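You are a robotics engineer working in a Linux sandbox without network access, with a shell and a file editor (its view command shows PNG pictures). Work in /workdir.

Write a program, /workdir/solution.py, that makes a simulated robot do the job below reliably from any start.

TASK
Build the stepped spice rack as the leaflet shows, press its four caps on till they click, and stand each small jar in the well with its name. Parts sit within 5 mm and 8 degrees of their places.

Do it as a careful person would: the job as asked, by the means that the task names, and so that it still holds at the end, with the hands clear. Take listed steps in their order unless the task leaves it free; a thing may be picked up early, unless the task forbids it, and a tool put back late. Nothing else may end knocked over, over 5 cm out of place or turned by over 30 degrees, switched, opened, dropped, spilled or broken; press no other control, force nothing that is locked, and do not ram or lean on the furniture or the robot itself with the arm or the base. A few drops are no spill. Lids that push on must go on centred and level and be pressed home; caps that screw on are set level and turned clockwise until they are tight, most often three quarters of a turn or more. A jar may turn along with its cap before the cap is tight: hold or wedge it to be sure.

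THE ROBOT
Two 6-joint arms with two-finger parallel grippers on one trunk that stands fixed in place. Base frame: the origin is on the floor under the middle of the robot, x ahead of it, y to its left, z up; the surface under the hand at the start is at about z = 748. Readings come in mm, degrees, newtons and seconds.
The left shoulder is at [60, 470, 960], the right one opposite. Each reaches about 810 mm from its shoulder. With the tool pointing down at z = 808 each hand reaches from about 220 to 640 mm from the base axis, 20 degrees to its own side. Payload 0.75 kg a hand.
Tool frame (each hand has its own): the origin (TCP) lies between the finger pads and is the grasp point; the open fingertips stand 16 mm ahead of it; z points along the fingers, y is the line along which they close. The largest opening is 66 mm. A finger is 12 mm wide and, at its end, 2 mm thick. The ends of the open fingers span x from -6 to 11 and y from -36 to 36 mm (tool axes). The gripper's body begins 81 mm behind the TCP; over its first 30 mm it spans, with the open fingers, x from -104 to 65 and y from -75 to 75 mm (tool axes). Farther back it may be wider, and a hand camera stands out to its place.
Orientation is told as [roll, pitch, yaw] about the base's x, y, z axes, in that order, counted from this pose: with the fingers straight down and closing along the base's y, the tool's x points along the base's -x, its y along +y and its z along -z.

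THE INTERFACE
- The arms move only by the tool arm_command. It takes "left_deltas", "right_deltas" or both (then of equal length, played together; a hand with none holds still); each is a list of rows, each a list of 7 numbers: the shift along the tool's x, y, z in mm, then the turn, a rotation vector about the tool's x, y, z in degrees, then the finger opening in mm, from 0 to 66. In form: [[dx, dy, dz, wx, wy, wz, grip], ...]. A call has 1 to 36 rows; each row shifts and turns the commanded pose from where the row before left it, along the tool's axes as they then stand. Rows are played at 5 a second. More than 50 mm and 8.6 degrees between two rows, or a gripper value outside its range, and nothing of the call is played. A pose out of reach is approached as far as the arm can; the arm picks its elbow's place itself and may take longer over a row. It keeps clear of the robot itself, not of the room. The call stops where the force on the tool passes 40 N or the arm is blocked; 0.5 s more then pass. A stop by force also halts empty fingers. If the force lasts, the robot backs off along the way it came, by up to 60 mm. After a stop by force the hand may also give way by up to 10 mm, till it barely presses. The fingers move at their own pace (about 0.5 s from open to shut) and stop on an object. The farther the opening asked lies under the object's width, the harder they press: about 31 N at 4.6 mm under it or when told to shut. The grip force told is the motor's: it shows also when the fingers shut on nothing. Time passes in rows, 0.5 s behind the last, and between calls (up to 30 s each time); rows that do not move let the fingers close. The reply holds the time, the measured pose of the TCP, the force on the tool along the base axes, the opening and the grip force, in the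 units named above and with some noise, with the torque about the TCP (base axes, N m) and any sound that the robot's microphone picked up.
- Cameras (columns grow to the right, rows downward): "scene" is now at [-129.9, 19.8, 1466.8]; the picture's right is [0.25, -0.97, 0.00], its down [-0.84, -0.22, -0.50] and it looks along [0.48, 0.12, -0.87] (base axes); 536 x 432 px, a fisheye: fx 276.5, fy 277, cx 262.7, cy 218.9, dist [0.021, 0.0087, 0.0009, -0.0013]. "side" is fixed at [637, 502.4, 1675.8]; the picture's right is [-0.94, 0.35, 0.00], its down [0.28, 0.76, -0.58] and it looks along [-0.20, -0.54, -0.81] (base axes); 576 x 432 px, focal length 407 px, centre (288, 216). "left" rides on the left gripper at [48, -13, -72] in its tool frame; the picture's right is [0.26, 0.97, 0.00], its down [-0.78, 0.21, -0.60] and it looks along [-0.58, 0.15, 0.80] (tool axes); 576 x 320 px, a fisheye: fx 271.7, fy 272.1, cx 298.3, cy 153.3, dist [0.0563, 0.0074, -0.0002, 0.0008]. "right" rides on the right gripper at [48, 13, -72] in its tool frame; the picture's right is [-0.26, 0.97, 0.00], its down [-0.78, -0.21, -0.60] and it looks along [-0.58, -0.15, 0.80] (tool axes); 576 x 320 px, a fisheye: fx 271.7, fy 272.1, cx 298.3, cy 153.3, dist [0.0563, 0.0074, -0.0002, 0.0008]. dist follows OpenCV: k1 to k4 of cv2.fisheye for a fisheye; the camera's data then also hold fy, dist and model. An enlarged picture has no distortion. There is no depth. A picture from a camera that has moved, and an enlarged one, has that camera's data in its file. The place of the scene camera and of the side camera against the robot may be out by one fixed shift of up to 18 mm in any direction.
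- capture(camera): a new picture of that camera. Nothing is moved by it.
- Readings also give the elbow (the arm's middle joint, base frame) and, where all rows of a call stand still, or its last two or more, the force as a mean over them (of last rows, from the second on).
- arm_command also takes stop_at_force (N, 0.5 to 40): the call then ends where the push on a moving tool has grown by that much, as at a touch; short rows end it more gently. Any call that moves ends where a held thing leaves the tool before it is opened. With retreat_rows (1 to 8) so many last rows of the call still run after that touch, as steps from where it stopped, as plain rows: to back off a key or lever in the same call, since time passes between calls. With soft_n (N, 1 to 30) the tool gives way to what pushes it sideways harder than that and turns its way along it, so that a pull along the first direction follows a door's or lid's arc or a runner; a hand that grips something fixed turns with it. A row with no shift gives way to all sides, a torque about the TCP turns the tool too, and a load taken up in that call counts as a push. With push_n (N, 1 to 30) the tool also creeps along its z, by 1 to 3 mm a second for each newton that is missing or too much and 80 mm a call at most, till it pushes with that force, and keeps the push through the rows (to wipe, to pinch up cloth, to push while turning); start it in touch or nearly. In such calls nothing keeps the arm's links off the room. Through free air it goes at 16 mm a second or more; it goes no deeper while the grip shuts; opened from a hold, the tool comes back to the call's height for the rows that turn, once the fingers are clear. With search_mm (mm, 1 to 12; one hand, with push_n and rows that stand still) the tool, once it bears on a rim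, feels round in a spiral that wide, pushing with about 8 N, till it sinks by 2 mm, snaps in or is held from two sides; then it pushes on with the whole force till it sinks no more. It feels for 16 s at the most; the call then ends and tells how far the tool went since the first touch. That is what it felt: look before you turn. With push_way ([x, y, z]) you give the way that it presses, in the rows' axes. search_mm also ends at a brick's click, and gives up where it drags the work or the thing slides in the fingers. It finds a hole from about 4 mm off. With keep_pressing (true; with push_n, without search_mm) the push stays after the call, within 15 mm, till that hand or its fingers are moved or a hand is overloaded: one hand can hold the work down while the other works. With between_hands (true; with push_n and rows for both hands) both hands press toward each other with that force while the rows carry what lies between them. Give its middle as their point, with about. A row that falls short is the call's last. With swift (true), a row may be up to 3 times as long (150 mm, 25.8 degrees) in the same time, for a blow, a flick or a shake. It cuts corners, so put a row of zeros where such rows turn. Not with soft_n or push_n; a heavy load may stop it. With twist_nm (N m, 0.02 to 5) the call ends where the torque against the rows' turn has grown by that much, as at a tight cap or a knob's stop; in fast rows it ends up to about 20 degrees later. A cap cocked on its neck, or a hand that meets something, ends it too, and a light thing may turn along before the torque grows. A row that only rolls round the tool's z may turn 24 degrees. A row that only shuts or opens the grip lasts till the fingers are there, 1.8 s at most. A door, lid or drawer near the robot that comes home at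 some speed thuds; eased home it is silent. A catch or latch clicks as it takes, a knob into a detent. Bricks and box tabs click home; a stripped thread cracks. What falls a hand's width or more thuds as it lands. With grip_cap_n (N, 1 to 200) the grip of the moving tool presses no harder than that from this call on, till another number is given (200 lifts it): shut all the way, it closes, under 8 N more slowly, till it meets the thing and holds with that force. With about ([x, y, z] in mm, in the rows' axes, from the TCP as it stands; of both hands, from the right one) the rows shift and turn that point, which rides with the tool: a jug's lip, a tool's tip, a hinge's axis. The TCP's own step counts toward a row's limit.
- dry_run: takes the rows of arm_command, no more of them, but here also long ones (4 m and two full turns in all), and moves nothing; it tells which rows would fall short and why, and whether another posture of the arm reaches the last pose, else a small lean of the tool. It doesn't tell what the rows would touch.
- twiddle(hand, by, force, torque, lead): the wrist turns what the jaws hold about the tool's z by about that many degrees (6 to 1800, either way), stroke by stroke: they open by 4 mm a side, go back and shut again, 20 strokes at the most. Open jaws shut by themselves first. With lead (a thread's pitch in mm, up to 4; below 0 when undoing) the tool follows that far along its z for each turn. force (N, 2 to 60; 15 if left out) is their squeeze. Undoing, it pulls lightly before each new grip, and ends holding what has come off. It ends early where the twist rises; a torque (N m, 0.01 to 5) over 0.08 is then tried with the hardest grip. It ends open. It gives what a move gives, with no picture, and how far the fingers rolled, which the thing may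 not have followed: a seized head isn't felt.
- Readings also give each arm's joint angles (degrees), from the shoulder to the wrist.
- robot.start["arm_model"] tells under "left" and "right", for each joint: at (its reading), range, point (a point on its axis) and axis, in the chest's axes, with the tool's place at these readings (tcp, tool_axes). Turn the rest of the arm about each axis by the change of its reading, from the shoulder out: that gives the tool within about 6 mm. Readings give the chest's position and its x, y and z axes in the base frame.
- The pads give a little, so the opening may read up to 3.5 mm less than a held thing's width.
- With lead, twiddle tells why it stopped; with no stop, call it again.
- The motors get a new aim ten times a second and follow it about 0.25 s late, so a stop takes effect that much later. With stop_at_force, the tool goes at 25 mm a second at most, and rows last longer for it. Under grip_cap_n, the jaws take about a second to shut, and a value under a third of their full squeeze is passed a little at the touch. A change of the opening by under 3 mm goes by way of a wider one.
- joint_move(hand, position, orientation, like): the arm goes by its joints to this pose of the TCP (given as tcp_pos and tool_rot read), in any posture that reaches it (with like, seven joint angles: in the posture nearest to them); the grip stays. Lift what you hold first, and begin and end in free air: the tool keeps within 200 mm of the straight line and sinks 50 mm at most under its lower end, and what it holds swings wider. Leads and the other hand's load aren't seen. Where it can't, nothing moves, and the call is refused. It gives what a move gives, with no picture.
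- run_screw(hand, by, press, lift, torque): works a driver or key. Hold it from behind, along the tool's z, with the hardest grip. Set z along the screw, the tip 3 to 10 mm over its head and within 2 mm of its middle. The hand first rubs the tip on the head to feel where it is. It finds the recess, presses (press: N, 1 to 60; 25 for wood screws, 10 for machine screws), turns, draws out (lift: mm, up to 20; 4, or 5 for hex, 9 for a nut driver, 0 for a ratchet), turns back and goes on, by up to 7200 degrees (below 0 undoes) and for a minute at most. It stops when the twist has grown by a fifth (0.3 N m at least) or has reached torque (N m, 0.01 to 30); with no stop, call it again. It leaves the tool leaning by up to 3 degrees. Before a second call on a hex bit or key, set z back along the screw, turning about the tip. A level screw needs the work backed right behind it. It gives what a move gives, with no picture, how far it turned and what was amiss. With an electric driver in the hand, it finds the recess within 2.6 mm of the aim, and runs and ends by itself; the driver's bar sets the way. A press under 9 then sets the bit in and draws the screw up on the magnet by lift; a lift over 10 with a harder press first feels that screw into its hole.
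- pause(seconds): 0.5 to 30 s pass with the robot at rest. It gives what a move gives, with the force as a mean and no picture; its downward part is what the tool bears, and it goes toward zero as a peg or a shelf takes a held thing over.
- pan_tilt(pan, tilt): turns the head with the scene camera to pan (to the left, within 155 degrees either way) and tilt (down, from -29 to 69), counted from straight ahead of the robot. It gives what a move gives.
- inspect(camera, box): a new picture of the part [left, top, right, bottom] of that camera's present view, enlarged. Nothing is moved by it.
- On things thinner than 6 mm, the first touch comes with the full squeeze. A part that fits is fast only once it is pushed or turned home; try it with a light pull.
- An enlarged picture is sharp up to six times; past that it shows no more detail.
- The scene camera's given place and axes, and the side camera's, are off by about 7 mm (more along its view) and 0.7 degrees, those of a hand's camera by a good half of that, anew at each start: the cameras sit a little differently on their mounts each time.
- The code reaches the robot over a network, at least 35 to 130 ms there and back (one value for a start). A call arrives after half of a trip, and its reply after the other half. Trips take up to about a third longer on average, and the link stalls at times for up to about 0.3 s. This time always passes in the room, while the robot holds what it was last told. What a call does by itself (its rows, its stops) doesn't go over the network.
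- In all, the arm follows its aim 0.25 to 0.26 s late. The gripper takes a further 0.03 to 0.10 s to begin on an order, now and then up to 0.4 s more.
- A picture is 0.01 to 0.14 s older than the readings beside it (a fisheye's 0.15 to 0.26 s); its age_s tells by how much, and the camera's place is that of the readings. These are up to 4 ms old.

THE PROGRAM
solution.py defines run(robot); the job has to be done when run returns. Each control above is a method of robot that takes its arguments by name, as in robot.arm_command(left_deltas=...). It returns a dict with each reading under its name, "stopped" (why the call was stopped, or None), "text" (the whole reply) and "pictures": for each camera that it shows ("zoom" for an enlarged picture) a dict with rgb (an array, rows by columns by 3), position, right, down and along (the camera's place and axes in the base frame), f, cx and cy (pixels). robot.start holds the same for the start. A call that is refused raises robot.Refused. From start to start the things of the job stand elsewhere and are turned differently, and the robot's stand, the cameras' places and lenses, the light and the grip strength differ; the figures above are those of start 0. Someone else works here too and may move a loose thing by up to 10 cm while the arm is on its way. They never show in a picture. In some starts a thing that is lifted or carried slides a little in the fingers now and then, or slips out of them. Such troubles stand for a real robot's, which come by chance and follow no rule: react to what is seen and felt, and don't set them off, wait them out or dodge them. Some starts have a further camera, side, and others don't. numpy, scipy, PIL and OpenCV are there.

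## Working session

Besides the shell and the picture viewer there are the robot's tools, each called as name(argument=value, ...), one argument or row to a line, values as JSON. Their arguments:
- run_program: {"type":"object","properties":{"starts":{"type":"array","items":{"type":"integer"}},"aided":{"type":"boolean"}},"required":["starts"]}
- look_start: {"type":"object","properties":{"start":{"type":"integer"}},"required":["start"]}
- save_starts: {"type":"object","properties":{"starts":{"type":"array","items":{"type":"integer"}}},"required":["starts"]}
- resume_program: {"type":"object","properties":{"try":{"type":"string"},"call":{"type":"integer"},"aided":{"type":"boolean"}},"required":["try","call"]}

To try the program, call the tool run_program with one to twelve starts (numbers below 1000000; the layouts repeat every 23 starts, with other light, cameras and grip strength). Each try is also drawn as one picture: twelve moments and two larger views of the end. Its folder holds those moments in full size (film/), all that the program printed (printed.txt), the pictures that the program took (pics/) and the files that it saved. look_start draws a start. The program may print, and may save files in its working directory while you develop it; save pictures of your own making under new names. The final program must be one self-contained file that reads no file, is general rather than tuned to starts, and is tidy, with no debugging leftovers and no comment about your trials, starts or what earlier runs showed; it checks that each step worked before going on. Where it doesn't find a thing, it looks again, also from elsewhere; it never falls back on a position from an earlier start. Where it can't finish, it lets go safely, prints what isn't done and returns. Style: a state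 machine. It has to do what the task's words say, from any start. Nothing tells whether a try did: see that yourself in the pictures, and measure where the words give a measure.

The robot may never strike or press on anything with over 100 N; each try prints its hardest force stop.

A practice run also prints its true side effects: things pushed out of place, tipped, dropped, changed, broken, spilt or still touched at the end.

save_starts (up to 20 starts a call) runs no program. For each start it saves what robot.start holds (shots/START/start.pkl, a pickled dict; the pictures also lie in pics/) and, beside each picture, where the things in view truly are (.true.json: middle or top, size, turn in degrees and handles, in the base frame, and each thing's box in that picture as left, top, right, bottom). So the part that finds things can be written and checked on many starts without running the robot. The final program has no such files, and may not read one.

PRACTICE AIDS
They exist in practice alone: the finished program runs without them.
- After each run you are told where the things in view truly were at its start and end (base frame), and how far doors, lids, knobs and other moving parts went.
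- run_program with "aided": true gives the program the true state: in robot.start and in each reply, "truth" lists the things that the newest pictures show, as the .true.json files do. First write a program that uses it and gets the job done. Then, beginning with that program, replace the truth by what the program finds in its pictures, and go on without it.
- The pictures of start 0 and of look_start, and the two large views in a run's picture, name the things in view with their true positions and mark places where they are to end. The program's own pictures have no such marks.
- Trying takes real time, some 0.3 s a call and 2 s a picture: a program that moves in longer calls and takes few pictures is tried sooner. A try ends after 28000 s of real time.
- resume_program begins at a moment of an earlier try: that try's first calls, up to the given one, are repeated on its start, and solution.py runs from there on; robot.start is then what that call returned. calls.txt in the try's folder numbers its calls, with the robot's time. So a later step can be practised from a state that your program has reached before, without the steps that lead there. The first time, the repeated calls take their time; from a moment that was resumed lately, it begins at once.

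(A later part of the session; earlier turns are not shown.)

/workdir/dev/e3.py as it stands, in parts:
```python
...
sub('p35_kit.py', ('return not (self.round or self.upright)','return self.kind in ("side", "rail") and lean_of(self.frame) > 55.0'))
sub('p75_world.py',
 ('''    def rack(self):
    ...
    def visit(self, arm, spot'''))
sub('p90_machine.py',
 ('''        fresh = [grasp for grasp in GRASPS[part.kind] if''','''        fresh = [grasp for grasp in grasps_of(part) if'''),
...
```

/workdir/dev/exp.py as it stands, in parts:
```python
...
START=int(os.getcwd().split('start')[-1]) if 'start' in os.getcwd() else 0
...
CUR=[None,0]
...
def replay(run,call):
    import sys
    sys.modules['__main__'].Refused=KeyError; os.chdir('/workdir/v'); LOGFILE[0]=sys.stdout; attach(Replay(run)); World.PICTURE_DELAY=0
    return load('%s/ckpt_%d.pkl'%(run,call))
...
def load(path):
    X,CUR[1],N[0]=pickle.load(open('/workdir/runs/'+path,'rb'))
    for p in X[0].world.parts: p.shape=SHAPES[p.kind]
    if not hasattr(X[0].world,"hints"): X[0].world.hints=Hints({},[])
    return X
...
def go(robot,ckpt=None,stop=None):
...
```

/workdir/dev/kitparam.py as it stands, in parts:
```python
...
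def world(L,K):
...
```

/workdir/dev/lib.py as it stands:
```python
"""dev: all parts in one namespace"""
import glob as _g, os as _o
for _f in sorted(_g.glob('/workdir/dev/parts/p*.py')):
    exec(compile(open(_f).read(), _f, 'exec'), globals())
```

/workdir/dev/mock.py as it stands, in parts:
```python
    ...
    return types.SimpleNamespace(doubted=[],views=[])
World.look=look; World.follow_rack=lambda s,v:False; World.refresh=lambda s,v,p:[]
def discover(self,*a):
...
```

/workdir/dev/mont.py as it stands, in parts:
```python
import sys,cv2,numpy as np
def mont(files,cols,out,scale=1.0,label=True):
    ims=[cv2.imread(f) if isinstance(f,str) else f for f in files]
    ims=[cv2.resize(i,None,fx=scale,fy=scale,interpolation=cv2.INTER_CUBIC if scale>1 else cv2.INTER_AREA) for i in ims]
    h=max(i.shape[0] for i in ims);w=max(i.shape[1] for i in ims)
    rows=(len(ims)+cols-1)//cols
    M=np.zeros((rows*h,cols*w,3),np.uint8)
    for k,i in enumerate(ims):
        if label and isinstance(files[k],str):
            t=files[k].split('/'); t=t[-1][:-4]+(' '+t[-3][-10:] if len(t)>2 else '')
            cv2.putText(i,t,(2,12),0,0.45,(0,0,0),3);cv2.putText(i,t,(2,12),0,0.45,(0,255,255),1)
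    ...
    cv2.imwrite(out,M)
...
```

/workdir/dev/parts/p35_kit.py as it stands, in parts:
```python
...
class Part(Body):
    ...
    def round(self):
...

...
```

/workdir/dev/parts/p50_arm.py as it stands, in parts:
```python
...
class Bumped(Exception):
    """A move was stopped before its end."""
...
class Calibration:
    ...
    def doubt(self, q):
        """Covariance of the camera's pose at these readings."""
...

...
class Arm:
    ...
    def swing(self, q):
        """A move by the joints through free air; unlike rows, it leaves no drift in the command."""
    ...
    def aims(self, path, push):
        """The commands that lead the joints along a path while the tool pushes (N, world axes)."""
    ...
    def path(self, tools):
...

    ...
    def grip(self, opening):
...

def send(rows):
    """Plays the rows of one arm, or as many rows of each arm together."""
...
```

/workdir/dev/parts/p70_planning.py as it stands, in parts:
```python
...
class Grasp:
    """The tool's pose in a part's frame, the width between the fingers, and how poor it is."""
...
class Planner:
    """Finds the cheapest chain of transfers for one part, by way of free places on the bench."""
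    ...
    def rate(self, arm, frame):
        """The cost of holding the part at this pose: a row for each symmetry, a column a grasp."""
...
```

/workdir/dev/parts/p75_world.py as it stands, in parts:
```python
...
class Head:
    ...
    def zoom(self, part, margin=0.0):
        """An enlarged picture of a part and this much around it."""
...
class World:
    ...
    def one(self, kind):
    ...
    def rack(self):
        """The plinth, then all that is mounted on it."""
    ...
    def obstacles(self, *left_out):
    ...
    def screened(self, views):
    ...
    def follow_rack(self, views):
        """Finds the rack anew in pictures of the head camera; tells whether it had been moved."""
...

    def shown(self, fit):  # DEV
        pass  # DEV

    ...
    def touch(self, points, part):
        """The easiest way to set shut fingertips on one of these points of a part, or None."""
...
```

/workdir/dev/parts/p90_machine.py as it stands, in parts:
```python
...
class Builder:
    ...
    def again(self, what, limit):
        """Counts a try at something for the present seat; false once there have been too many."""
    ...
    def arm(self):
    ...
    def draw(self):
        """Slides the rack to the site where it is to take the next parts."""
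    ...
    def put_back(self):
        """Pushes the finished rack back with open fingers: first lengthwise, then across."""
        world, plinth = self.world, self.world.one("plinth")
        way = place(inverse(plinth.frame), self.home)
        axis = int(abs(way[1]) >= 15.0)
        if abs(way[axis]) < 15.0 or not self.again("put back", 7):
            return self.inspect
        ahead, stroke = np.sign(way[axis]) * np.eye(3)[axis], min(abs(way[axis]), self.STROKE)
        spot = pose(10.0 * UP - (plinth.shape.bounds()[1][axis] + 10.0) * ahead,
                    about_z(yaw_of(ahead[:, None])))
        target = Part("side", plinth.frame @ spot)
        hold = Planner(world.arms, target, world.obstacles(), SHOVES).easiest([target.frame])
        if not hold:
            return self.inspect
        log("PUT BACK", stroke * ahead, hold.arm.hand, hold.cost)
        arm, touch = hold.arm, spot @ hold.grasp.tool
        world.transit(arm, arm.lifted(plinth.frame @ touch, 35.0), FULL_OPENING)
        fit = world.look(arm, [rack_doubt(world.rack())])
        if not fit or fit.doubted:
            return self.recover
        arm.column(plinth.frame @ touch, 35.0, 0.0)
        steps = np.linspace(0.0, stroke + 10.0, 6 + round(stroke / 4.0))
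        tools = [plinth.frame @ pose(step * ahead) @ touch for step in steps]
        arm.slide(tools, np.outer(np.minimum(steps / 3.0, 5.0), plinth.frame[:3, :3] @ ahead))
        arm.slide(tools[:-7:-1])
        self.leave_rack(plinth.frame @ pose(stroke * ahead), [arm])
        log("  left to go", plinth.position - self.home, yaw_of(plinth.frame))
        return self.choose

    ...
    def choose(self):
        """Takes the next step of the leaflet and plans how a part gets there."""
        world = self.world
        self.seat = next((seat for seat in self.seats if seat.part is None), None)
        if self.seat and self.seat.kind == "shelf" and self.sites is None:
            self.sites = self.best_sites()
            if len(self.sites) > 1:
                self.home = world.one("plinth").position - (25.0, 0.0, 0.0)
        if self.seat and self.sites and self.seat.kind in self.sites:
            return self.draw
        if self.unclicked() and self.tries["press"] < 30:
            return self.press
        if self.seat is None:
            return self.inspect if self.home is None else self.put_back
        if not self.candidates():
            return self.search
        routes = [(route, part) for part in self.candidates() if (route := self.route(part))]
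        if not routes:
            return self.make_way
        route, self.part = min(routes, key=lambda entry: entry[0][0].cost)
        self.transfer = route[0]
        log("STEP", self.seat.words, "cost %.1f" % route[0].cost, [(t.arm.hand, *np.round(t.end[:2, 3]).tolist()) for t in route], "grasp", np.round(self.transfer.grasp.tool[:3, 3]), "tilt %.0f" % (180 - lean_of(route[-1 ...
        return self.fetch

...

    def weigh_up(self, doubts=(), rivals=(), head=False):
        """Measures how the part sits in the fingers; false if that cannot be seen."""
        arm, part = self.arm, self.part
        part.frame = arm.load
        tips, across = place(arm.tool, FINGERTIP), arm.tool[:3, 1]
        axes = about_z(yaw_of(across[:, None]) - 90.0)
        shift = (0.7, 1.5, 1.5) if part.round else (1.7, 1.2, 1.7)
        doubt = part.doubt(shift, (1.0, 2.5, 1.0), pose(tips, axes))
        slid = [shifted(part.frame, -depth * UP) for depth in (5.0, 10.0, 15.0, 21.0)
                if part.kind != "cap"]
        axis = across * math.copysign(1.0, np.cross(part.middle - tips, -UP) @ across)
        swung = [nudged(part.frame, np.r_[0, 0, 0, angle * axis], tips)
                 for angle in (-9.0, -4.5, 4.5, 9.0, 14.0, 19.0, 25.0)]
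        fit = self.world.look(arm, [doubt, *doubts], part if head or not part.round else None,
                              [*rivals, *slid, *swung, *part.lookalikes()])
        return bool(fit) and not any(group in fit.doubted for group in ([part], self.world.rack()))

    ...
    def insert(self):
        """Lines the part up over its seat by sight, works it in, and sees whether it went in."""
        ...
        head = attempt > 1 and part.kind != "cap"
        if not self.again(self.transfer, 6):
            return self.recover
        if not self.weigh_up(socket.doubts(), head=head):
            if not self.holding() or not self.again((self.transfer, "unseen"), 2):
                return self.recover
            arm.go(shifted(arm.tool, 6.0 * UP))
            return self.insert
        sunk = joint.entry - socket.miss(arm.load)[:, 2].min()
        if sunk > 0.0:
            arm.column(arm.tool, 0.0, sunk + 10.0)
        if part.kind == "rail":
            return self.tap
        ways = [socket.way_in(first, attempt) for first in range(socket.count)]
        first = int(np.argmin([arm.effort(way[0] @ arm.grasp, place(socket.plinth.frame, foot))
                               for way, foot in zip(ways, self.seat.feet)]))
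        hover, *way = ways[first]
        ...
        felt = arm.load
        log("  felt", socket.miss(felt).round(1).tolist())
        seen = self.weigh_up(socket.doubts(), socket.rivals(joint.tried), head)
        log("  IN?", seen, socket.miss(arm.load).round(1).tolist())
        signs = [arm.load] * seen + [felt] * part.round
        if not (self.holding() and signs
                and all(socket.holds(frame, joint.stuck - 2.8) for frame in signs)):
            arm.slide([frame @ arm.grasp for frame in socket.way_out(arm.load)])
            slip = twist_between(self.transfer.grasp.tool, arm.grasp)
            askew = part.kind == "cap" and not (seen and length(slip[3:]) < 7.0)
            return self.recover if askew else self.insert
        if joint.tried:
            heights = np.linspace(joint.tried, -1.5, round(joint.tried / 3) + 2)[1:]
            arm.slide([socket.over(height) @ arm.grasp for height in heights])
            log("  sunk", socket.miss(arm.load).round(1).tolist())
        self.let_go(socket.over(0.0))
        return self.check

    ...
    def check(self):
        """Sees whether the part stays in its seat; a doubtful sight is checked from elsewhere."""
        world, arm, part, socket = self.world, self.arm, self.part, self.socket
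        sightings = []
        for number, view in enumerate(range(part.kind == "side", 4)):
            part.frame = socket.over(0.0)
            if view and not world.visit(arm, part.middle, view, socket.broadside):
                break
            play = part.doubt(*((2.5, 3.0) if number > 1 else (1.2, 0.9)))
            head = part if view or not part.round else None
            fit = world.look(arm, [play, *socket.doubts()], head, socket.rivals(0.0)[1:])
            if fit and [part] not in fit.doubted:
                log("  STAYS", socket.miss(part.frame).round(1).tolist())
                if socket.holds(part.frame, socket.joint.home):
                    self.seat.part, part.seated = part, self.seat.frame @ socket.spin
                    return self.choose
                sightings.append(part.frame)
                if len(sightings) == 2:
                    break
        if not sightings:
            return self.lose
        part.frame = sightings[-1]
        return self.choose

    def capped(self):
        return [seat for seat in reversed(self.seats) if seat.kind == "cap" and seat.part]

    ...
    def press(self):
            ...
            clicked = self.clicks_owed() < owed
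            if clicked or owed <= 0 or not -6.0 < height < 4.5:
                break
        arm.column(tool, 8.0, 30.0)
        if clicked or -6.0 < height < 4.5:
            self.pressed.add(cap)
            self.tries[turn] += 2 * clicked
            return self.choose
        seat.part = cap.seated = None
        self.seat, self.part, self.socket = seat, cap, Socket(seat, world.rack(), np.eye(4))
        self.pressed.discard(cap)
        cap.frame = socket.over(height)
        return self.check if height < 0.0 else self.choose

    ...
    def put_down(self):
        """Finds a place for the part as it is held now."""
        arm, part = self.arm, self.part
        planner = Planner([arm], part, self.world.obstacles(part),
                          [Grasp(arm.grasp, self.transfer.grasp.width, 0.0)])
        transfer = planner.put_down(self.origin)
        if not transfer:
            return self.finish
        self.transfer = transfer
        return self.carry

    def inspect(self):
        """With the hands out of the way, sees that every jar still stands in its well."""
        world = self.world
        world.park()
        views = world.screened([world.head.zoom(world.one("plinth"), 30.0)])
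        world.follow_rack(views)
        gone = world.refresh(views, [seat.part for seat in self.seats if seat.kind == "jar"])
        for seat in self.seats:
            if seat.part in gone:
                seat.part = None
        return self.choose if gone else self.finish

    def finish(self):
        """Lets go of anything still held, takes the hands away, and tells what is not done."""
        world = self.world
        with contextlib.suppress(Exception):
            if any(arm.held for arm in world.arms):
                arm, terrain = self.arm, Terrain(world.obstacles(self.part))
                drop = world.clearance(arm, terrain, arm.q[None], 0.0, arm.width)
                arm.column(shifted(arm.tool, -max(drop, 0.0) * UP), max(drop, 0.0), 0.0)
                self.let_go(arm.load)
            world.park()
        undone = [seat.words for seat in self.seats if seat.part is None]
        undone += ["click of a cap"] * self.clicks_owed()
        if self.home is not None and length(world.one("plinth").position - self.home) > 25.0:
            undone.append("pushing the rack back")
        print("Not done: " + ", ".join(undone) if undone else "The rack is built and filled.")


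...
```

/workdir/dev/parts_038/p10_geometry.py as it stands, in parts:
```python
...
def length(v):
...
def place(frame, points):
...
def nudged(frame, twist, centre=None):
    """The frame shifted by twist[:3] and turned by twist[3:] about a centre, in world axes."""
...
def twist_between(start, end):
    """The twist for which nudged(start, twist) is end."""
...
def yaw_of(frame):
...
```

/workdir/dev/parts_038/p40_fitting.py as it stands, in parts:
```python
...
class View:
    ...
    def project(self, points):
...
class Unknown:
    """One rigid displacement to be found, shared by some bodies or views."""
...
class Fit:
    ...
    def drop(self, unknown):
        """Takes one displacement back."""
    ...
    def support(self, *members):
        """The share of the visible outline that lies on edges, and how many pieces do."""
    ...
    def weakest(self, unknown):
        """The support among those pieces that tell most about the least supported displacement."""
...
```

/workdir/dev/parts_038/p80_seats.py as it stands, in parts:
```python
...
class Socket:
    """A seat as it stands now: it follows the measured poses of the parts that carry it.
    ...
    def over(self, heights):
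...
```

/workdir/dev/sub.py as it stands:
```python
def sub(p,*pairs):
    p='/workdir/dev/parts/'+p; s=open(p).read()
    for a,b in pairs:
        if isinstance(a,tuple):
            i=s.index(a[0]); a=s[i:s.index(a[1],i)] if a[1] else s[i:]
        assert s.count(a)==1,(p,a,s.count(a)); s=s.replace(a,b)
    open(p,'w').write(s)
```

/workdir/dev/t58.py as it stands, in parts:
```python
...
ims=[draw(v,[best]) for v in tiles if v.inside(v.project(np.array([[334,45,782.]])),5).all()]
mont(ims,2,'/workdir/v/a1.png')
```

View /workdir/runs/039_start122/film.png

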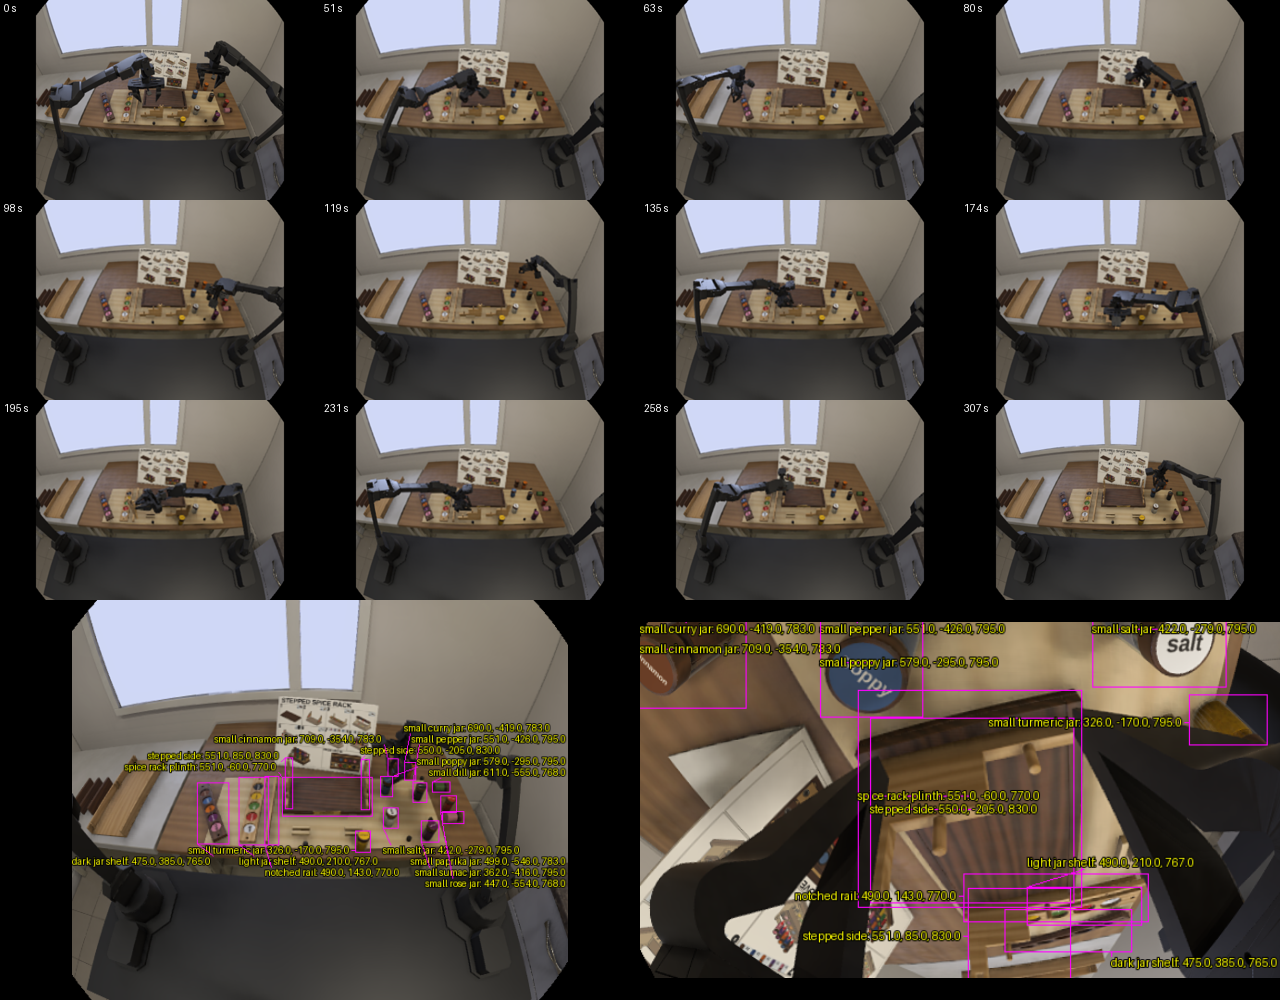

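```bash
cd /workdir/dev; cat > e5.py <<'E'
from sub import sub
sub('p90_machine.py',
 ('''        swung = [nudged(part.frame, np.r_[0, 0, 0, angle * axis], tips)
                 for angle in (-9.0, -4.5, 4.5, 9.0, 14.0, 19.0, 25.0)]
''','''        angles = [-9, -4.5, 4.5, 9, 14, 19, 25] + [-35, -25, -17, 35] * (part.kind == "jar")
        swung = [nudged(part.frame, np.r_[0, 0, 0, angle * axis], tips) for angle in angles]
'''),
 ('''        sunk = joint.entry - socket.miss''','''        if self.swing() > 10.0 and not self.as_held().rate(arm, socket.over(0.0))[0, 0] < 9.0:
            return self.recover
        sunk = joint.entry - socket.miss'''),
 ('''            slip = twist_between(self.transfer.grasp.tool, arm.grasp)
            askew = part.kind == "cap" and not (seen and length(slip[3:]) < 7.0)
''','''            askew = part.kind == "cap" and not (seen and self.swing() < 7.0)
'''),
 ('''    def weigh_up(self''','''    def swing(self):
        """By how many degrees the part has turned in the fingers."""
        return length(twist_between(self.transfer.grasp.tool, self.arm.grasp)[3:])

    def as_held(self):
        """A planner for the part as it now sits in the fingers."""
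        return Planner([self.arm], self.part, self.world.obstacles(self.part),
                       [Grasp(self.arm.grasp, self.transfer.grasp.width, 0.0)])

    def weigh_up(self'''),
 (('''        """Finds a place for the part as it is held now."""''','''        if not transfer:
            return self.finish
        self.transfer = transfer'''),'''        """Finds a place for the held part."""
        transfer = self.as_held().put_down(self.origin)
'''),
 ('''        seat.part = cap.seated = None
        self.seat, self.part, self.socket = seat, cap, Socket(seat, world.rack(), np.eye(4))
        self.pressed.discard(cap)
''','''        self.reopen(seat)
'''),
 ('''    def capped(self):''','''    def reopen(self, seat):
        """Takes a seat up again, as its part may not sit right."""
        self.seat, self.part = seat, seat.part
        self.part.seated = seat.part = None
        self.socket = Socket(seat, self.world.rack(), np.eye(4))
        self.pressed.discard(self.part)

    def capped(self):'''),
 (('''        views = world.screened([world.head.zoom(world.one("plinth"), 30.0)])''','''    def finish(self):'''),
 '''        world.follow_rack(world.screened([world.head.zoom(world.one("plinth"), 30.0)]))
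        for seat in self.seats:
            if seat.kind == "jar" and not self.tries[seat, "inspect"]:
                self.tries[seat, "inspect"] += 1
                if not world.confirms(seat.part):
                    top = place(seat.part.frame, JAR_HEIGHT * UP)
                    self.transfer = world.touch([top], seat.part) or self.transfer
                    self.reopen(seat)
                    return self.check
        return self.finish

'''),
 ('''enumerate(range(part.kind == "side", 4))''','''enumerate(range(int(part.kind == "side" or arm.parked), 4))'''),
 ('''play = part.doubt(*((2.5, 3.0) if number > 1 else (1.2, 0.9)))''','''wide = 2.5, 8.0 if part.kind == "jar" else 3.0
            play = part.doubt(*(wide if number > 1 else (1.2, 0.9)))'''))
sub('p75_world.py',
 ('''    def shown(self, fit):  # DEV''','''    def confirms(self, part):
        """Whether the head camera shows a part clearly where it is thought to be."""
        unknown = Unknown(*part.doubt((1.2, 1.2, 0.5), 0.3))
        fit = Fit(self.screened([self.head.zoom(part)]), [part], [unknown], self.parts).run(200)
        log("     confirm %s %.2f of %d w%.2f" % (part.name, fit.support()[0], len(fit.matched), fit.weakest(unknown)), unknown.twist[:3])
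        confirmed = fit.support()[0] > 0.6 and length(unknown.twist[:3]) < 4.0
        fit.drop(unknown)
        return confirmed

    def shown(self, fit):  # DEV'''))
E
python e5.py
cat > drop.py <<'E'
"""dev: lets go of each kind of part once on its way, to practise the recoveries"""
from exp import *
import random
random.seed(START)
TODO={k:random.randint(4,22) for k in ('side','shelf','rail','cap','jar')}
orig=Arm.play; ST=[None]
def stop(B,n): ST[0]=n; return bool(B.seat and B.seat.name=='sumac')
def play(self,aims):
    if self.held and self.held.kind in TODO and ST[0] in ('fetch','carry'):
        k=self.held.kind; left=TODO[k]
        if len(aims)>=left or (ST[0]=='carry' and len(aims)>8):
            left=min(left,len(aims)-3 if len(aims)>8 else left)
            rows=self.rows(aims[:left]); self.opening=min(self.width+16,66); rows+=self.rows(aims[left:left+2] or [self.aim]*2)
            del TODO[k]; send({self:rows}); log('DROPPED',k,left,self.load[:3,3].round()); self.grip(0.0); raise Bumped('drop')
        TODO[k]-=len(aims)
    orig(self,aims)
Arm.play=play
E
cat > /workdir/solution.py <<'E'
import sys,os; sys.path.insert(0,'/workdir/dev')
os.environ['OMP_NUM_THREADS']='1'
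from drop import go,stop
def run(robot): go(robot,None,stop)
E
sed -i 's/^World.look=look;/World.confirms=lambda s,p:random.random()>0.1; World.look=look;/' mock.py; cat allmock.sh; time bash allmock.sh
```

```text
cd /workdir/dev
(for l in 19 14 12 0 2 3 5 7 8 9 10 11; do echo -n "$l: "; python mock.py $l $1 2>&1 | tail -3 | tr '\n' ' '; echo; done > /tmp/a.txt) & (for l in 16 15 21 22 1 4 6 13 17 18 20; do echo -n "$l: "; python mock.py $l $1 2>&1 | tail -3| tr '\n' ' '; echo; done > /tmp/b.txt); wait; cat /tmp/a.txt /tmp/b.txt | sed 's/The rack is built and filled./ok/' | cut -c1-150 | tr '\n' '|'
19: ok 327 |14: ok 354 |12: Not done: dill jar 402 left: dill [635.  96. 805.] 0 pick None put None [('paprika', 33), ('turmeric', 33), ('light shelf', 28), ('curry', 47), ('|0: ok 270 |2: ok 281 |3: ok 272 |5: ok 292 |7: ok 260 |8: ok 277 |9: ok 262 |10: ok 254 |11: ok 289 |16: ok 327 |15: ok 302 |21: ok 271 |22: ok 302 |1: ok 280 |4: ok 266 |6: ok 279 |13: ok 252 |17: ok 242 |18: ok 276 |20: ok 249 |
real	4m16.418s
user	7m23.499s
sys	0m8.623s
```

```bash
cd /workdir/dev; cat > e6.py <<'E'
from sub import sub
sub('p90_machine.py',
 ('''not self.again("put back", 7):
            return self.inspect''','''not self.again("put back", 7):
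            return self.finish'''),
 ('''        if not hold:
            return self.inspect''','''        if not hold:
            return self.finish'''),
 ('''yaw_of(plinth.frame))
        return self.choose''','''yaw_of(plinth.frame))
        return self.put_back'''),
 ('''return self.inspect if self.home is None else self.put_back''','''return self.inspect'''),
 ('''                    return self.check
        return self.finish
''','''                    return self.check
        return self.finish if self.home is None else self.put_back
'''))
E
python e6.py; python mock.py 12
```

```text
The rack is built and filled.
406
```

run_program(
  starts=[113,115,117,118,119,120,121,116],
)

```text
start 113: the program ran to its end; ended at 1709 s after 605 calls; force stops 0; side effects: none; picture: runs/040_start113/film.png
truly, at the start (base frame, mm): spice rack plinth middle [552.0, 37.0, 770.0], turned -90.0 degrees; stepped side middle [387.0, 128.0, 822.0], turned 180.0 degrees; stepped side middle [386.0, -52.0, 822.0], turned 180.0 degrees; small salt jar middle [346.0, -209.0, 795.0], turned 176.0 degrees; small paprika jar middle [421.0, -248.0, 795.0], turned -94.0 degrees; small dill jar middle [315.0, -416.0, 783.0], turned 95.0 degrees; small turmeric jar middle [579.0, -199.0, 795.0], turned 144.0 degrees; small pepper jar middle [509.0, -204.0, 795.0], turned -168.0 degrees; light jar shelf middle [493.0, 307.0, 767.0], turned 0.0 degrees; small cinnamon jar middle [500.0, -454.0, 768.0], turned 180.0 degrees; small poppy jar middle [549.0, -290.0, 795.0], turned 177.0 degrees; small curry jar middle [410.0, -447.0, 768.0], turned 179.0 degrees; small sumac jar middle [597.0, -371.0, 795.0], turned 50.0 degrees; small rose jar middle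 [651.0, -239.0, 795.0], turned 128.0 degrees; dark jar shelf middle [540.0, 483.0, 766.0], turned -136.0 degrees; notched rail middle [493.0, 240.0, 770.0], turned 0.0 degrees
truly, at the end (base frame, mm): spice rack plinth middle [512.0, 36.0, 770.0], turned -90.0 degrees; stepped side middle [511.0, 181.0, 830.0], turned -90.0 degrees; stepped side middle [512.0, -109.0, 830.0], turned -90.0 degrees; small salt jar middle [346.0, -209.0, 795.0], turned 176.0 degrees; small paprika jar middle [421.0, -248.0, 795.0], turned -94.0 degrees; small dill jar middle [315.0, -416.0, 783.0], turned 95.0 degrees; small turmeric jar middle [579.0, -199.0, 795.0], turned 144.0 degrees; small pepper jar middle [509.0, -204.0, 795.0], turned -168.0 degrees; light jar shelf middle [531.0, 273.0, 783.0], turned -29.0 degrees; small cinnamon jar middle [500.0, -454.0, 768.0], turned 180.0 degrees; small poppy jar middle [549.0, -290.0, 795.0], turned 177.0 degrees; small curry jar middle [410.0, -447.0, 768.0], turned 179.0 degrees; small sumac jar middle [597.0, -371.0, 795.0], turned 50.0 degrees; small rose jar middle [651.0, -239.0, 795.0], turned 128.0 degrees; dark jar shelf middle [540.0, 483.0, 766.0], turned -136.0 degrees; notched rail middle [493.0, 242.0, 771.0], turned 0.0 degrees
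Backing off: drop
Backing off: drop
Not done: light shelf, dark shelf, left cap of the light shelf, right cap of the light shelf, left cap of the dark shelf, right cap of the dark shelf, rail, rose jar, sumac jar, curry jar, poppy jar, cinnamon jar, pepper jar, turmeric jar, dill jar, paprika jar, salt jar

start 115: the program ran to its end; ended at 1285 s after 702 calls; force stops 0; side effects: none; picture: runs/040_start115/film.png
truly, at the start (base frame, mm): spice rack plinth middle [550.0, -60.0, 770.0], turned -90.0 degrees; stepped side middle [385.0, 30.0, 822.0], turned 180.0 degrees; stepped side middle [385.0, -150.0, 822.0], turned 180.0 degrees; small salt jar middle [710.0, -348.0, 783.0], turned -72.0 degrees; small paprika jar middle [345.0, -324.0, 795.0], turned -6.0 degrees; small dill jar middle [337.0, -137.0, 795.0], turned -169.0 degrees; small turmeric jar middle [550.0, -280.0, 795.0], turned -81.0 degrees; small pepper jar middle [681.0, -483.0, 783.0], turned -95.0 degrees; light jar shelf middle [490.0, 210.0, 767.0], turned 0.0 degrees; small cinnamon jar middle [598.0, -538.0, 768.0], turned -180.0 degrees; small poppy jar middle [505.0, -534.0, 783.0], turned 42.0 degrees; small curry jar middle [472.0, -296.0, 795.0], turned -166.0 degrees; small sumac jar middle [326.0, -439.0, 795.0], turned 131.0 degrees; small rose jar middle [515.0, -393.0, 795.0], turned 163.0 degrees; dark jar shelf middle [537.0, 336.0, 767.0], turned -11.0 degrees; notched rail middle [490.0, 143.0, 770.0], turned 0.0 degrees
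truly, at the end (base frame, mm): spice rack plinth middle [549.0, -59.0, 770.0], turned -89.0 degrees; stepped side middle [550.0, -204.0, 830.0], turned -89.0 degrees; stepped side middle [546.0, 86.0, 830.0], turned -89.0 degrees; small salt jar middle [710.0, -348.0, 783.0], turned -72.0 degrees; small paprika jar middle [345.0, -324.0, 795.0], turned -6.0 degrees; small dill jar middle [337.0, -137.0, 795.0], turned -169.0 degrees; small turmeric jar middle [550.0, -280.0, 795.0], turned -81.0 degrees; small pepper jar middle [681.0, -483.0, 783.0], turned -95.0 degrees; light jar shelf middle [506.0, -59.0, 805.0], turned -89.0 degrees; small cinnamon jar middle [598.0, -538.0, 768.0], turned -180.0 degrees; small poppy jar middle [505.0, -534.0, 783.0], turned 42.0 degrees; small curry jar middle [472.0, -296.0, 795.0], turned -166.0 degrees; small sumac jar middle [326.0, -439.0, 795.0], turned 131.0 degrees; small rose jar middle [515.0, -393.0, 795.0], turned 163.0 degrees; dark jar shelf middle [570.0, -59.0, 853.0], turned -89.0 degrees; notched rail middle [353.0, 193.0, 770.0], turned -91.0 degrees
Backing off: drop
Backing off: drop
Backing off: drop
Backing off: drop
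Not done: right cap of the dark shelf, rail, rose jar, sumac jar, curry jar, poppy jar, cinnamon jar, pepper jar, turmeric jar, dill jar, paprika jar, salt jar

start 117: the program ran to its end; ended at 1676 s after 731 calls; force stops 0; side effects: none; picture: runs/040_start117/film.png
truly, at the start (base frame, mm): spice rack plinth middle [550.0, 40.0, 770.0], turned -90.0 degrees; stepped side middle [385.0, 130.0, 822.0], turned -180.0 degrees; stepped side middle [385.0, -50.0, 822.0], turned -180.0 degrees; small salt jar middle [425.0, -61.0, 795.0], turned -3.0 degrees; small paprika jar middle [550.0, -367.0, 795.0], turned 48.0 degrees; small dill jar middle [352.0, -386.0, 795.0], turned -44.0 degrees; small turmeric jar middle [328.0, -57.0, 795.0], turned 80.0 degrees; small pepper jar middle [621.0, -253.0, 795.0], turned -135.0 degrees; light jar shelf middle [490.0, 310.0, 767.0], turned 0.0 degrees; small cinnamon jar middle [701.0, -255.0, 783.0], turned -94.0 degrees; small poppy jar middle [715.0, -337.0, 783.0], turned 120.0 degrees; small curry jar middle [425.0, -302.0, 795.0], turned -86.0 degrees; small sumac jar middle [638.0, -180.0, 795.0], turned 139.0 degrees; small rose jar middle [509.0, -450.0, 783.0], turned 159.0 degrees; dark jar shelf middle [527.0, 481.0, 765.0], turned 6.0 degrees; notched rail middle [490.0, 243.0, 770.0], turned 0.0 degrees
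truly, at the end (base frame, mm): spice rack plinth middle [511.0, 42.0, 770.0], turned -89.0 degrees; stepped side middle [514.0, -103.0, 830.0], turned -89.0 degrees; stepped side middle [507.0, 187.0, 830.0], turned -89.0 degrees; small salt jar middle [418.0, -193.0, 795.0], turned 126.0 degrees; small paprika jar middle [550.0, -367.0, 795.0], turned 48.0 degrees; small dill jar middle [364.0, -245.0, 795.0], turned -44.0 degrees; small turmeric jar middle [416.0, -245.0, 795.0], turned 130.0 degrees; small pepper jar middle [493.0, -319.0, 795.0], turned -135.0 degrees; light jar shelf middle [468.0, 41.0, 805.0], turned -89.0 degrees; small cinnamon jar middle [701.0, -255.0, 783.0], turned -94.0 degrees; small poppy jar middle [715.0, -337.0, 783.0], turned 120.0 degrees; small curry jar middle [425.0, -302.0, 795.0], turned -86.0 degrees; small sumac jar middle [638.0, -180.0, 795.0], turned 139.0 degrees; small rose jar middle [509.0, -450.0, 783.0], turned 159.0 degrees; dark jar shelf middle [531.0, 43.0, 853.0], turned -89.0 degrees; notched rail middle [490.0, 243.0, 770.0], turned 0.0 degrees
Backing off: drop
Backing off: drop
Backing off: drop
Backing off: drop
Not done: right cap of the dark shelf, rail, rose jar, sumac jar, curry jar, poppy jar, cinnamon jar, pepper jar, turmeric jar, dill jar, paprika jar, salt jar

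start 118: the program ran to its end; ended at 1739 s after 644 calls; force stops 0; side effects: none; picture: runs/040_start118/film.png
truly, at the start (base frame, mm): spice rack plinth middle [553.0, -26.0, 770.0], turned -91.0 degrees; stepped side middle [390.0, 67.0, 822.0], turned 179.0 degrees; stepped side middle [386.0, -113.0, 822.0], turned 179.0 degrees; small salt jar middle [333.0, -156.0, 795.0], turned -9.0 degrees; small paprika jar middle [427.0, -528.0, 783.0], turned -16.0 degrees; small dill jar middle [589.0, -512.0, 768.0], turned -1.0 degrees; small turmeric jar middle [410.0, -245.0, 795.0], turned 50.0 degrees; small pepper jar middle [730.0, -466.0, 768.0], turned 46.0 degrees; light jar shelf middle [498.0, 245.0, 767.0], turned -1.0 degrees; small cinnamon jar middle [619.0, -247.0, 795.0], turned -109.0 degrees; small poppy jar middle [622.0, -326.0, 795.0], turned -134.0 degrees; small curry jar middle [346.0, -324.0, 795.0], turned 81.0 degrees; small sumac jar middle [428.0, -313.0, 795.0], turned -172.0 degrees; small rose jar middle [311.0, -471.0, 783.0], turned -139.0 degrees; dark jar shelf middle [485.0, 418.0, 766.0], turned 26.0 degrees; notched rail middle [497.0, 178.0, 770.0], turned -1.0 degrees
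truly, at the end (base frame, mm): spice rack plinth middle [513.0, -26.0, 770.0], turned -91.0 degrees; stepped side middle [511.0, -171.0, 830.0], turned -91.0 degrees; stepped side middle [514.0, 120.0, 830.0], turned -91.0 degrees; small salt jar middle [333.0, -156.0, 795.0], turned -9.0 degrees; small paprika jar middle [427.0, -528.0, 783.0], turned -16.0 degrees; small dill jar middle [589.0, -512.0, 768.0], turned -1.0 degrees; small turmeric jar middle [410.0, -245.0, 795.0], turned 50.0 degrees; small pepper jar middle [730.0, -466.0, 768.0], turned 46.0 degrees; light jar shelf middle [393.0, 126.0, 787.0], turned -65.0 degrees; small cinnamon jar middle [619.0, -247.0, 795.0], turned -109.0 degrees; small poppy jar middle [622.0, -326.0, 795.0], turned -134.0 degrees; small curry jar middle [346.0, -324.0, 795.0], turned 81.0 degrees; small sumac jar middle [428.0, -313.0, 795.0], turned -172.0 degrees; small rose jar middle [311.0, -471.0, 783.0], turned -139.0 degrees; dark jar shelf middle [485.0, 418.0, 766.0], turned 26.0 degrees; notched rail middle [497.0, 175.0, 770.0], turned 0.0 degrees
Backing off: drop
Backing off: drop
Not done: light shelf, dark shelf, left cap of the light shelf, right cap of the light shelf, left cap of the dark shelf, right cap of the dark shelf, rail, rose jar, sumac jar, curry jar, poppy jar, cinnamon jar, pepper jar, turmeric jar, dill jar, paprika jar, salt jar

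start 119: the program ran to its end; ended at 1080 s after 649 calls; force stops 0; side effects: none; picture: runs/040_start119/film.png
truly, at the start (base frame, mm): spice rack plinth middle [500.0, 90.0, 770.0], turned -90.0 degrees; stepped side middle [335.0, 180.0, 822.0], turned -180.0 degrees; stepped side middle [335.0, 0.0, 822.0], turned -180.0 degrees; small salt jar middle [354.0, -260.0, 795.0], turned -175.0 degrees; small paprika jar middle [365.0, -188.0, 795.0], turned -171.0 degrees; small dill jar middle [445.0, -401.0, 768.0], turned 1.0 degrees; small turmeric jar middle [657.0, -243.0, 783.0], turned -159.0 degrees; small pepper jar middle [372.0, -48.0, 795.0], turned -90.0 degrees; light jar shelf middle [440.0, 360.0, 767.0], turned 0.0 degrees; small cinnamon jar middle [526.0, -272.0, 795.0], turned 154.0 degrees; small poppy jar middle [289.0, -78.0, 795.0], turned -144.0 degrees; small curry jar middle [498.0, -122.0, 795.0], turned -130.0 degrees; small sumac jar middle [298.0, -231.0, 795.0], turned 4.0 degrees; small rose jar middle [361.0, -395.0, 768.0], turned -1.0 degrees; dark jar shelf middle [477.0, 531.0, 765.0], turned 173.0 degrees; notched rail middle [440.0, 293.0, 770.0], turned 0.0 degrees
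truly, at the end (base frame, mm): spice rack plinth middle [503.0, 89.0, 770.0], turned -91.0 degrees; stepped side middle [475.0, 242.0, 785.0], turned -54.0 degrees; stepped side middle [518.0, 225.0, 852.0], turned -92.0 degrees; small salt jar middle [354.0, -260.0, 795.0], turned -175.0 degrees; small paprika jar middle [365.0, -188.0, 795.0], turned -171.0 degrees; small dill jar middle [445.0, -401.0, 768.0], turned 1.0 degrees; small turmeric jar middle [657.0, -243.0, 783.0], turned -159.0 degrees; small pepper jar middle [372.0, -48.0, 795.0], turned -90.0 degrees; light jar shelf middle [440.0, 360.0, 767.0], turned 0.0 degrees; small cinnamon jar middle [526.0, -272.0, 795.0], turned 154.0 degrees; small poppy jar middle [289.0, -78.0, 795.0], turned -144.0 degrees; small curry jar middle [498.0, -122.0, 795.0], turned -130.0 degrees; small sumac jar middle [298.0, -231.0, 795.0], turned 4.0 degrees; small rose jar middle [361.0, -395.0, 768.0], turned -1.0 degrees; dark jar shelf middle [478.0, 537.0, 763.0], turned 175.0 degrees; notched rail middle [440.0, 293.0, 770.0], turned 0.0 degrees
Backing off: drop
Not done: left side, right side, light shelf, dark shelf, left cap of the light shelf, right cap of the light shelf, left cap of the dark shelf, right cap of the dark shelf, rail, rose jar, sumac jar, curry jar, poppy jar, cinnamon jar, pepper jar, turmeric jar, dill jar, paprika jar, salt jar

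start 120: the program ran to its end; ended at 1554 s after 694 calls; force stops 0; side effects: none; picture: runs/040_start120/film.png
truly, at the start (base frame, mm): spice rack plinth middle [550.0, 40.0, 770.0], turned -90.0 degrees; stepped side middle [385.0, 130.0, 822.0], turned -180.0 degrees; stepped side middle [385.0, -50.0, 822.0], turned -180.0 degrees; small salt jar middle [623.0, -313.0, 795.0], turned -23.0 degrees; small paprika jar middle [410.0, -218.0, 795.0], turned 178.0 degrees; small dill jar middle [413.0, -342.0, 795.0], turned -163.0 degrees; small turmeric jar middle [508.0, -415.0, 783.0], turned -135.0 degrees; small pepper jar middle [386.0, -438.0, 783.0], turned -122.0 degrees; light jar shelf middle [490.0, 310.0, 767.0], turned 0.0 degrees; small cinnamon jar middle [577.0, -169.0, 795.0], turned 129.0 degrees; small poppy jar middle [611.0, -246.0, 795.0], turned 126.0 degrees; small curry jar middle [577.0, -435.0, 783.0], turned 160.0 degrees; small sumac jar middle [483.0, -323.0, 795.0], turned -64.0 degrees; small rose jar middle [724.0, -404.0, 768.0], turned 77.0 degrees; dark jar shelf middle [526.0, 396.0, 767.0], turned 6.0 degrees; notched rail middle [490.0, 243.0, 770.0], turned 0.0 degrees
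truly, at the end (base frame, mm): spice rack plinth middle [550.0, 40.0, 770.0], turned -90.0 degrees; stepped side middle [551.0, 185.0, 830.0], turned -90.0 degrees; stepped side middle [550.0, -106.0, 830.0], turned -90.0 degrees; small salt jar middle [540.0, -320.0, 795.0], turned -23.0 degrees; small paprika jar middle [410.0, -218.0, 795.0], turned 178.0 degrees; small dill jar middle [413.0, -342.0, 795.0], turned -163.0 degrees; small turmeric jar middle [341.0, -523.0, 783.0], turned 76.0 degrees; small pepper jar middle [386.0, -438.0, 783.0], turned -122.0 degrees; light jar shelf middle [509.0, 39.0, 805.0], turned -90.0 degrees; small cinnamon jar middle [577.0, -169.0, 795.0], turned 129.0 degrees; small poppy jar middle [611.0, -246.0, 795.0], turned 126.0 degrees; small curry jar middle [577.0, -435.0, 783.0], turned 160.0 degrees; small sumac jar middle [483.0, -323.0, 795.0], turned -64.0 degrees; small rose jar middle [541.0, -482.0, 768.0], turned 136.0 degrees; dark jar shelf middle [572.0, 39.0, 853.0], turned -90.0 degrees; notched rail middle [490.0, 243.0, 770.0], turned 0.0 degrees
Backing off: drop
Backing off: stopped in row 13 (left hand): the held thing left the tool; the commanded pose is now the measured one
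Backing off: drop
Backing off: drop
Backing off: drop
Not done: right cap of the dark shelf, rail, rose jar, sumac jar, curry jar, poppy jar, cinnamon jar, pepper jar, turmeric jar, dill jar, paprika jar, salt jar

start 121: the program ran to its end; ended at 799 s after 343 calls; force stops 0; side effects: none; picture: runs/040_start121/film.png
truly, at the start (base frame, mm): spice rack plinth middle [500.0, 90.0, 770.0], turned -90.0 degrees; stepped side middle [335.0, 180.0, 822.0], turned -180.0 degrees; stepped side middle [335.0, 0.0, 822.0], turned -180.0 degrees; small salt jar middle [278.0, -91.0, 795.0], turned 70.0 degrees; small paprika jar middle [348.0, -388.0, 768.0], turned -180.0 degrees; small dill jar middle [526.0, -109.0, 795.0], turned 169.0 degrees; small turmeric jar middle [433.0, -209.0, 795.0], turned -115.0 degrees; small pepper jar middle [277.0, 47.0, 795.0], turned -84.0 degrees; light jar shelf middle [440.0, 360.0, 767.0], turned 0.0 degrees; small cinnamon jar middle [535.0, -402.0, 768.0], turned -4.0 degrees; small poppy jar middle [678.0, -215.0, 768.0], turned -91.0 degrees; small curry jar middle [437.0, -384.0, 783.0], turned 68.0 degrees; small sumac jar middle [531.0, -198.0, 795.0], turned 129.0 degrees; small rose jar middle [646.0, -281.0, 783.0], turned -78.0 degrees; dark jar shelf middle [441.0, 497.0, 767.0], turned -3.0 degrees; notched rail middle [440.0, 293.0, 770.0], turned 0.0 degrees
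truly, at the end (base frame, mm): spice rack plinth middle [500.0, 90.0, 770.0], turned -90.0 degrees; stepped side middle [500.0, 234.0, 830.0], turned -90.0 degrees; stepped side middle [358.0, -34.0, 826.0], turned -180.0 degrees; small salt jar middle [278.0, -91.0, 795.0], turned 70.0 degrees; small paprika jar middle [348.0, -388.0, 768.0], turned -180.0 degrees; small dill jar middle [526.0, -109.0, 795.0], turned 169.0 degrees; small turmeric jar middle [433.0, -209.0, 795.0], turned -115.0 degrees; small pepper jar middle [277.0, 47.0, 795.0], turned -84.0 degrees; light jar shelf middle [440.0, 360.0, 767.0], turned 0.0 degrees; small cinnamon jar middle [535.0, -402.0, 768.0], turned -4.0 degrees; small poppy jar middle [678.0, -215.0, 768.0], turned -91.0 degrees; small curry jar middle [437.0, -384.0, 783.0], turned 68.0 degrees; small sumac jar middle [531.0, -198.0, 795.0], turned 129.0 degrees; small rose jar middle [646.0, -281.0, 783.0], turned -78.0 degrees; dark jar shelf middle [441.0, 497.0, 767.0], turned -3.0 degrees; notched rail middle [440.0, 293.0, 770.0], turned 0.0 degrees
Backing off: drop
Backing off: out of reach
Not done: right side, light shelf, dark shelf, left cap of the light shelf, right cap of the light shelf, left cap of the dark shelf, right cap of the dark shelf, rail, rose jar, sumac jar, curry jar, poppy jar, cinnamon jar, pepper jar, turmeric jar, dill jar, paprika jar, salt jar

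start 116: the program ran to its end; ended at 950 s after 566 calls; force stops 0; side effects: none; picture: runs/040_start116/film.png
truly, at the start (base frame, mm): spice rack plinth middle [514.0, 78.0, 770.0], turned -90.0 degrees; stepped side middle [349.0, 167.0, 822.0], turned -180.0 degrees; stepped side middle [350.0, -13.0, 822.0], turned -180.0 degrees; small salt jar middle [506.0, -382.0, 783.0], turned -123.0 degrees; small paprika jar middle [620.0, -225.0, 795.0], turned -132.0 degrees; small dill jar middle [455.0, -203.0, 795.0], turned 3.0 degrees; small turmeric jar middle [287.0, 65.0, 795.0], turned -44.0 degrees; small pepper jar middle [371.0, -305.0, 795.0], turned 55.0 degrees; light jar shelf middle [453.0, 348.0, 767.0], turned 0.0 degrees; small cinnamon jar middle [522.0, -140.0, 795.0], turned 112.0 degrees; small poppy jar middle [516.0, -216.0, 795.0], turned -99.0 degrees; small curry jar middle [598.0, -308.0, 795.0], turned 105.0 degrees; small sumac jar middle [596.0, -381.0, 783.0], turned -46.0 degrees; small rose jar middle [370.0, -395.0, 783.0], turned -14.0 degrees; dark jar shelf middle [491.0, 481.0, 767.0], turned -11.0 degrees; notched rail middle [453.0, 281.0, 770.0], turned 0.0 degrees
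truly, at the end (base frame, mm): spice rack plinth middle [515.0, 77.0, 770.0], turned -90.0 degrees; stepped side middle [517.0, 270.0, 785.0], turned -90.0 degrees; stepped side middle [520.0, 220.0, 852.0], turned -90.0 degrees; small salt jar middle [506.0, -382.0, 783.0], turned -123.0 degrees; small paprika jar middle [620.0, -225.0, 795.0], turned -132.0 degrees; small dill jar middle [455.0, -203.0, 795.0], turned 3.0 degrees; small turmeric jar middle [287.0, 65.0, 795.0], turned -44.0 degrees; small pepper jar middle [371.0, -305.0, 795.0], turned 55.0 degrees; light jar shelf middle [453.0, 348.0, 767.0], turned 0.0 degrees; small cinnamon jar middle [522.0, -140.0, 795.0], turned 112.0 degrees; small poppy jar middle [516.0, -216.0, 795.0], turned -99.0 degrees; small curry jar middle [598.0, -308.0, 795.0], turned 105.0 degrees; small sumac jar middle [596.0, -381.0, 783.0], turned -46.0 degrees; small rose jar middle [370.0, -395.0, 783.0], turned -14.0 degrees; dark jar shelf middle [491.0, 481.0, 767.0], turned -11.0 degrees; notched rail middle [453.0, 281.0, 770.0], turned 0.0 degrees
Backing off: drop
Not done: left side, right side, light shelf, dark shelf, left cap of the light shelf, right cap of the light shelf, left cap of the dark shelf, right cap of the dark shelf, rail, rose jar, sumac jar, curry jar, poppy jar, cinnamon jar, pepper jar, turmeric jar, dill jar, paprika jar, salt jar
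```

```bash
cd /workdir; for s in 113 115 116 117 118 119 120 121; do echo "== $s"; grep -aE "DROPPED|BUMPED [^d]|MEETING|^\[search" runs/040_start$s/log.txt | awk '/^\[search/{printf "s%s ", $3; next}{print}' | cut -c1-130; echo; done; cd dev; cat > t60.py <<'E'
import sys,glob,cv2,json,numpy as np
from mont import mont
ims=[]
for s in sys.argv[2:]:
    fs=sorted(glob.glob('/workdir/runs/%s_start%s/film/*'%(sys.argv[1],s)))
    print(fs[-3:])
E
python t60.py 040 113
```

```text
== 113
DROPPED side 4 [405. 122. 788.]
DROPPED shelf 8 [525. 186. 935.]
s154 s197 s239 s285 s330 s376 s422 s467 s512 s558 s604 

== 115
DROPPED side 9 [503.  68. 853.]
s71 DROPPED rail 3 [552. 244. 865.]
s205 s219 MEETING 0.0 [ 50.48  47.02  83.56 113.87  63.54 133.81] (array([ 280., -100.,  910.]), 165.0, array([20., -0., 58.]))
DROPPED shelf 6 [493. 235. 786.]
s292 s307 DROPPED cap 13 [521.  84. 858.]
s414 s511 s553 s564 s579 s593 s611 s625 s638 s675 s689 s702 

== 116
DROPPED side 14 [531. 211. 838.]
s58 

== 117
DROPPED side 7 [465. 142. 844.]
s61 MEETING 0.7901234567901234 [ 53.21  37.37  84.38 104.78  72.19  59.  ] (array([ 280., -150.,  910.]), 150.0, array([ 8., -0., 
DROPPED jar 4 [ 404. -206.  759.]
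DROPPED shelf 5 [491. 249. 938.]
s194 DROPPED cap 6 [316. -93. 863.]
s259 s369 s411 s463 s482 s528 s560 s594 s619 s645 s659 s730 

== 118
DROPPED side 5 [421. 109. 857.]
s61 MEETING 0.4444444444444444 [ 57.54  48.48  74.97 116.91  77.19  45.73] (array([ 280., -150.,  910.]), 150.0, array([11., -0., 
DROPPED shelf 9 [500. 121. 923.]
s175 s221 s265 s312 s359 s406 s454 s501 s549 s596 s643 

== 119
DROPPED side 9 [463. 222. 843.]
s59 

== 120
DROPPED side 14 [558. 192. 821.]
s71   BUMPED stopped in row 13 (left hand): the held thing left the tool; the commanded pose is now the measured one
s75 MEETING 0.0 [ 61.41  39.52 101.12 126.44  61.87 -59.72] (array([ 280., -100.,  910.]), 0.0, array([20.,  0., 58.]))
DROPPED shelf 7 [526. 221. 938.]
s179 DROPPED cap 6 [518. 194. 860.]
s243 s365 s409 s453 DROPPED jar 1 [ 514. -408.  767.]
s513 s541 s590 s617 s633 s644 s668 s693 

== 121
DROPPED side 2 [363. 189. 844.]
s59   BUMPED out of reach
s161 s180 s225 s241 s254 s267 s280 s293 s309 s326 s342 

['/workdir/runs/040_start113/film/09_1253s.png', '/workdir/runs/040_start113/film/10_1484s.png', '/workdir/runs/040_start113/film/11_1709s.png']
```

```bash
cd /workdir/dev; cat > t60.py <<'E'
from exp import *
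from mont import mont
ims=[]
def tiles_at(run,call):
    B,name=replay(run,call); W=B.world; LOGFILE[0]=None
    R=CUR[0]; n=min(k for k in R.R if k>call and R.R[k][0]=='inspect'); CUR[1]=n-1
    for a in W.arms: a.q=a.parking
    return B,W.screened(W.head.tiles())
if __name__=='__main__':
  for s,c,p in ((113,197,(531,273,783)),(118,221,(393,126,787)),(116,58,(517,270,785)),(119,59,(475,242,785)),(121,161,(358,-34,826)),(115,414,(521,84,790)),(117,259,(316,-93,770)),(120,243,(518,194,790))):
    B,tiles=tiles_at('040_start%d'%s,c)
    v=min(tiles,key=lambda v:np.abs(v.project(np.array(p,float))-268).max())
    im=draw(v,[q for q in B.world.parts if q.round]); u,w=np.clip(v.project(np.array(p,float)).astype(int),170,366)
    ims.append(im[w-170:w+170,u-170:u+170])
  mont(ims,4,'/workdir/v/a1.png')
E
python t60.py
```

```text
(no output)
```

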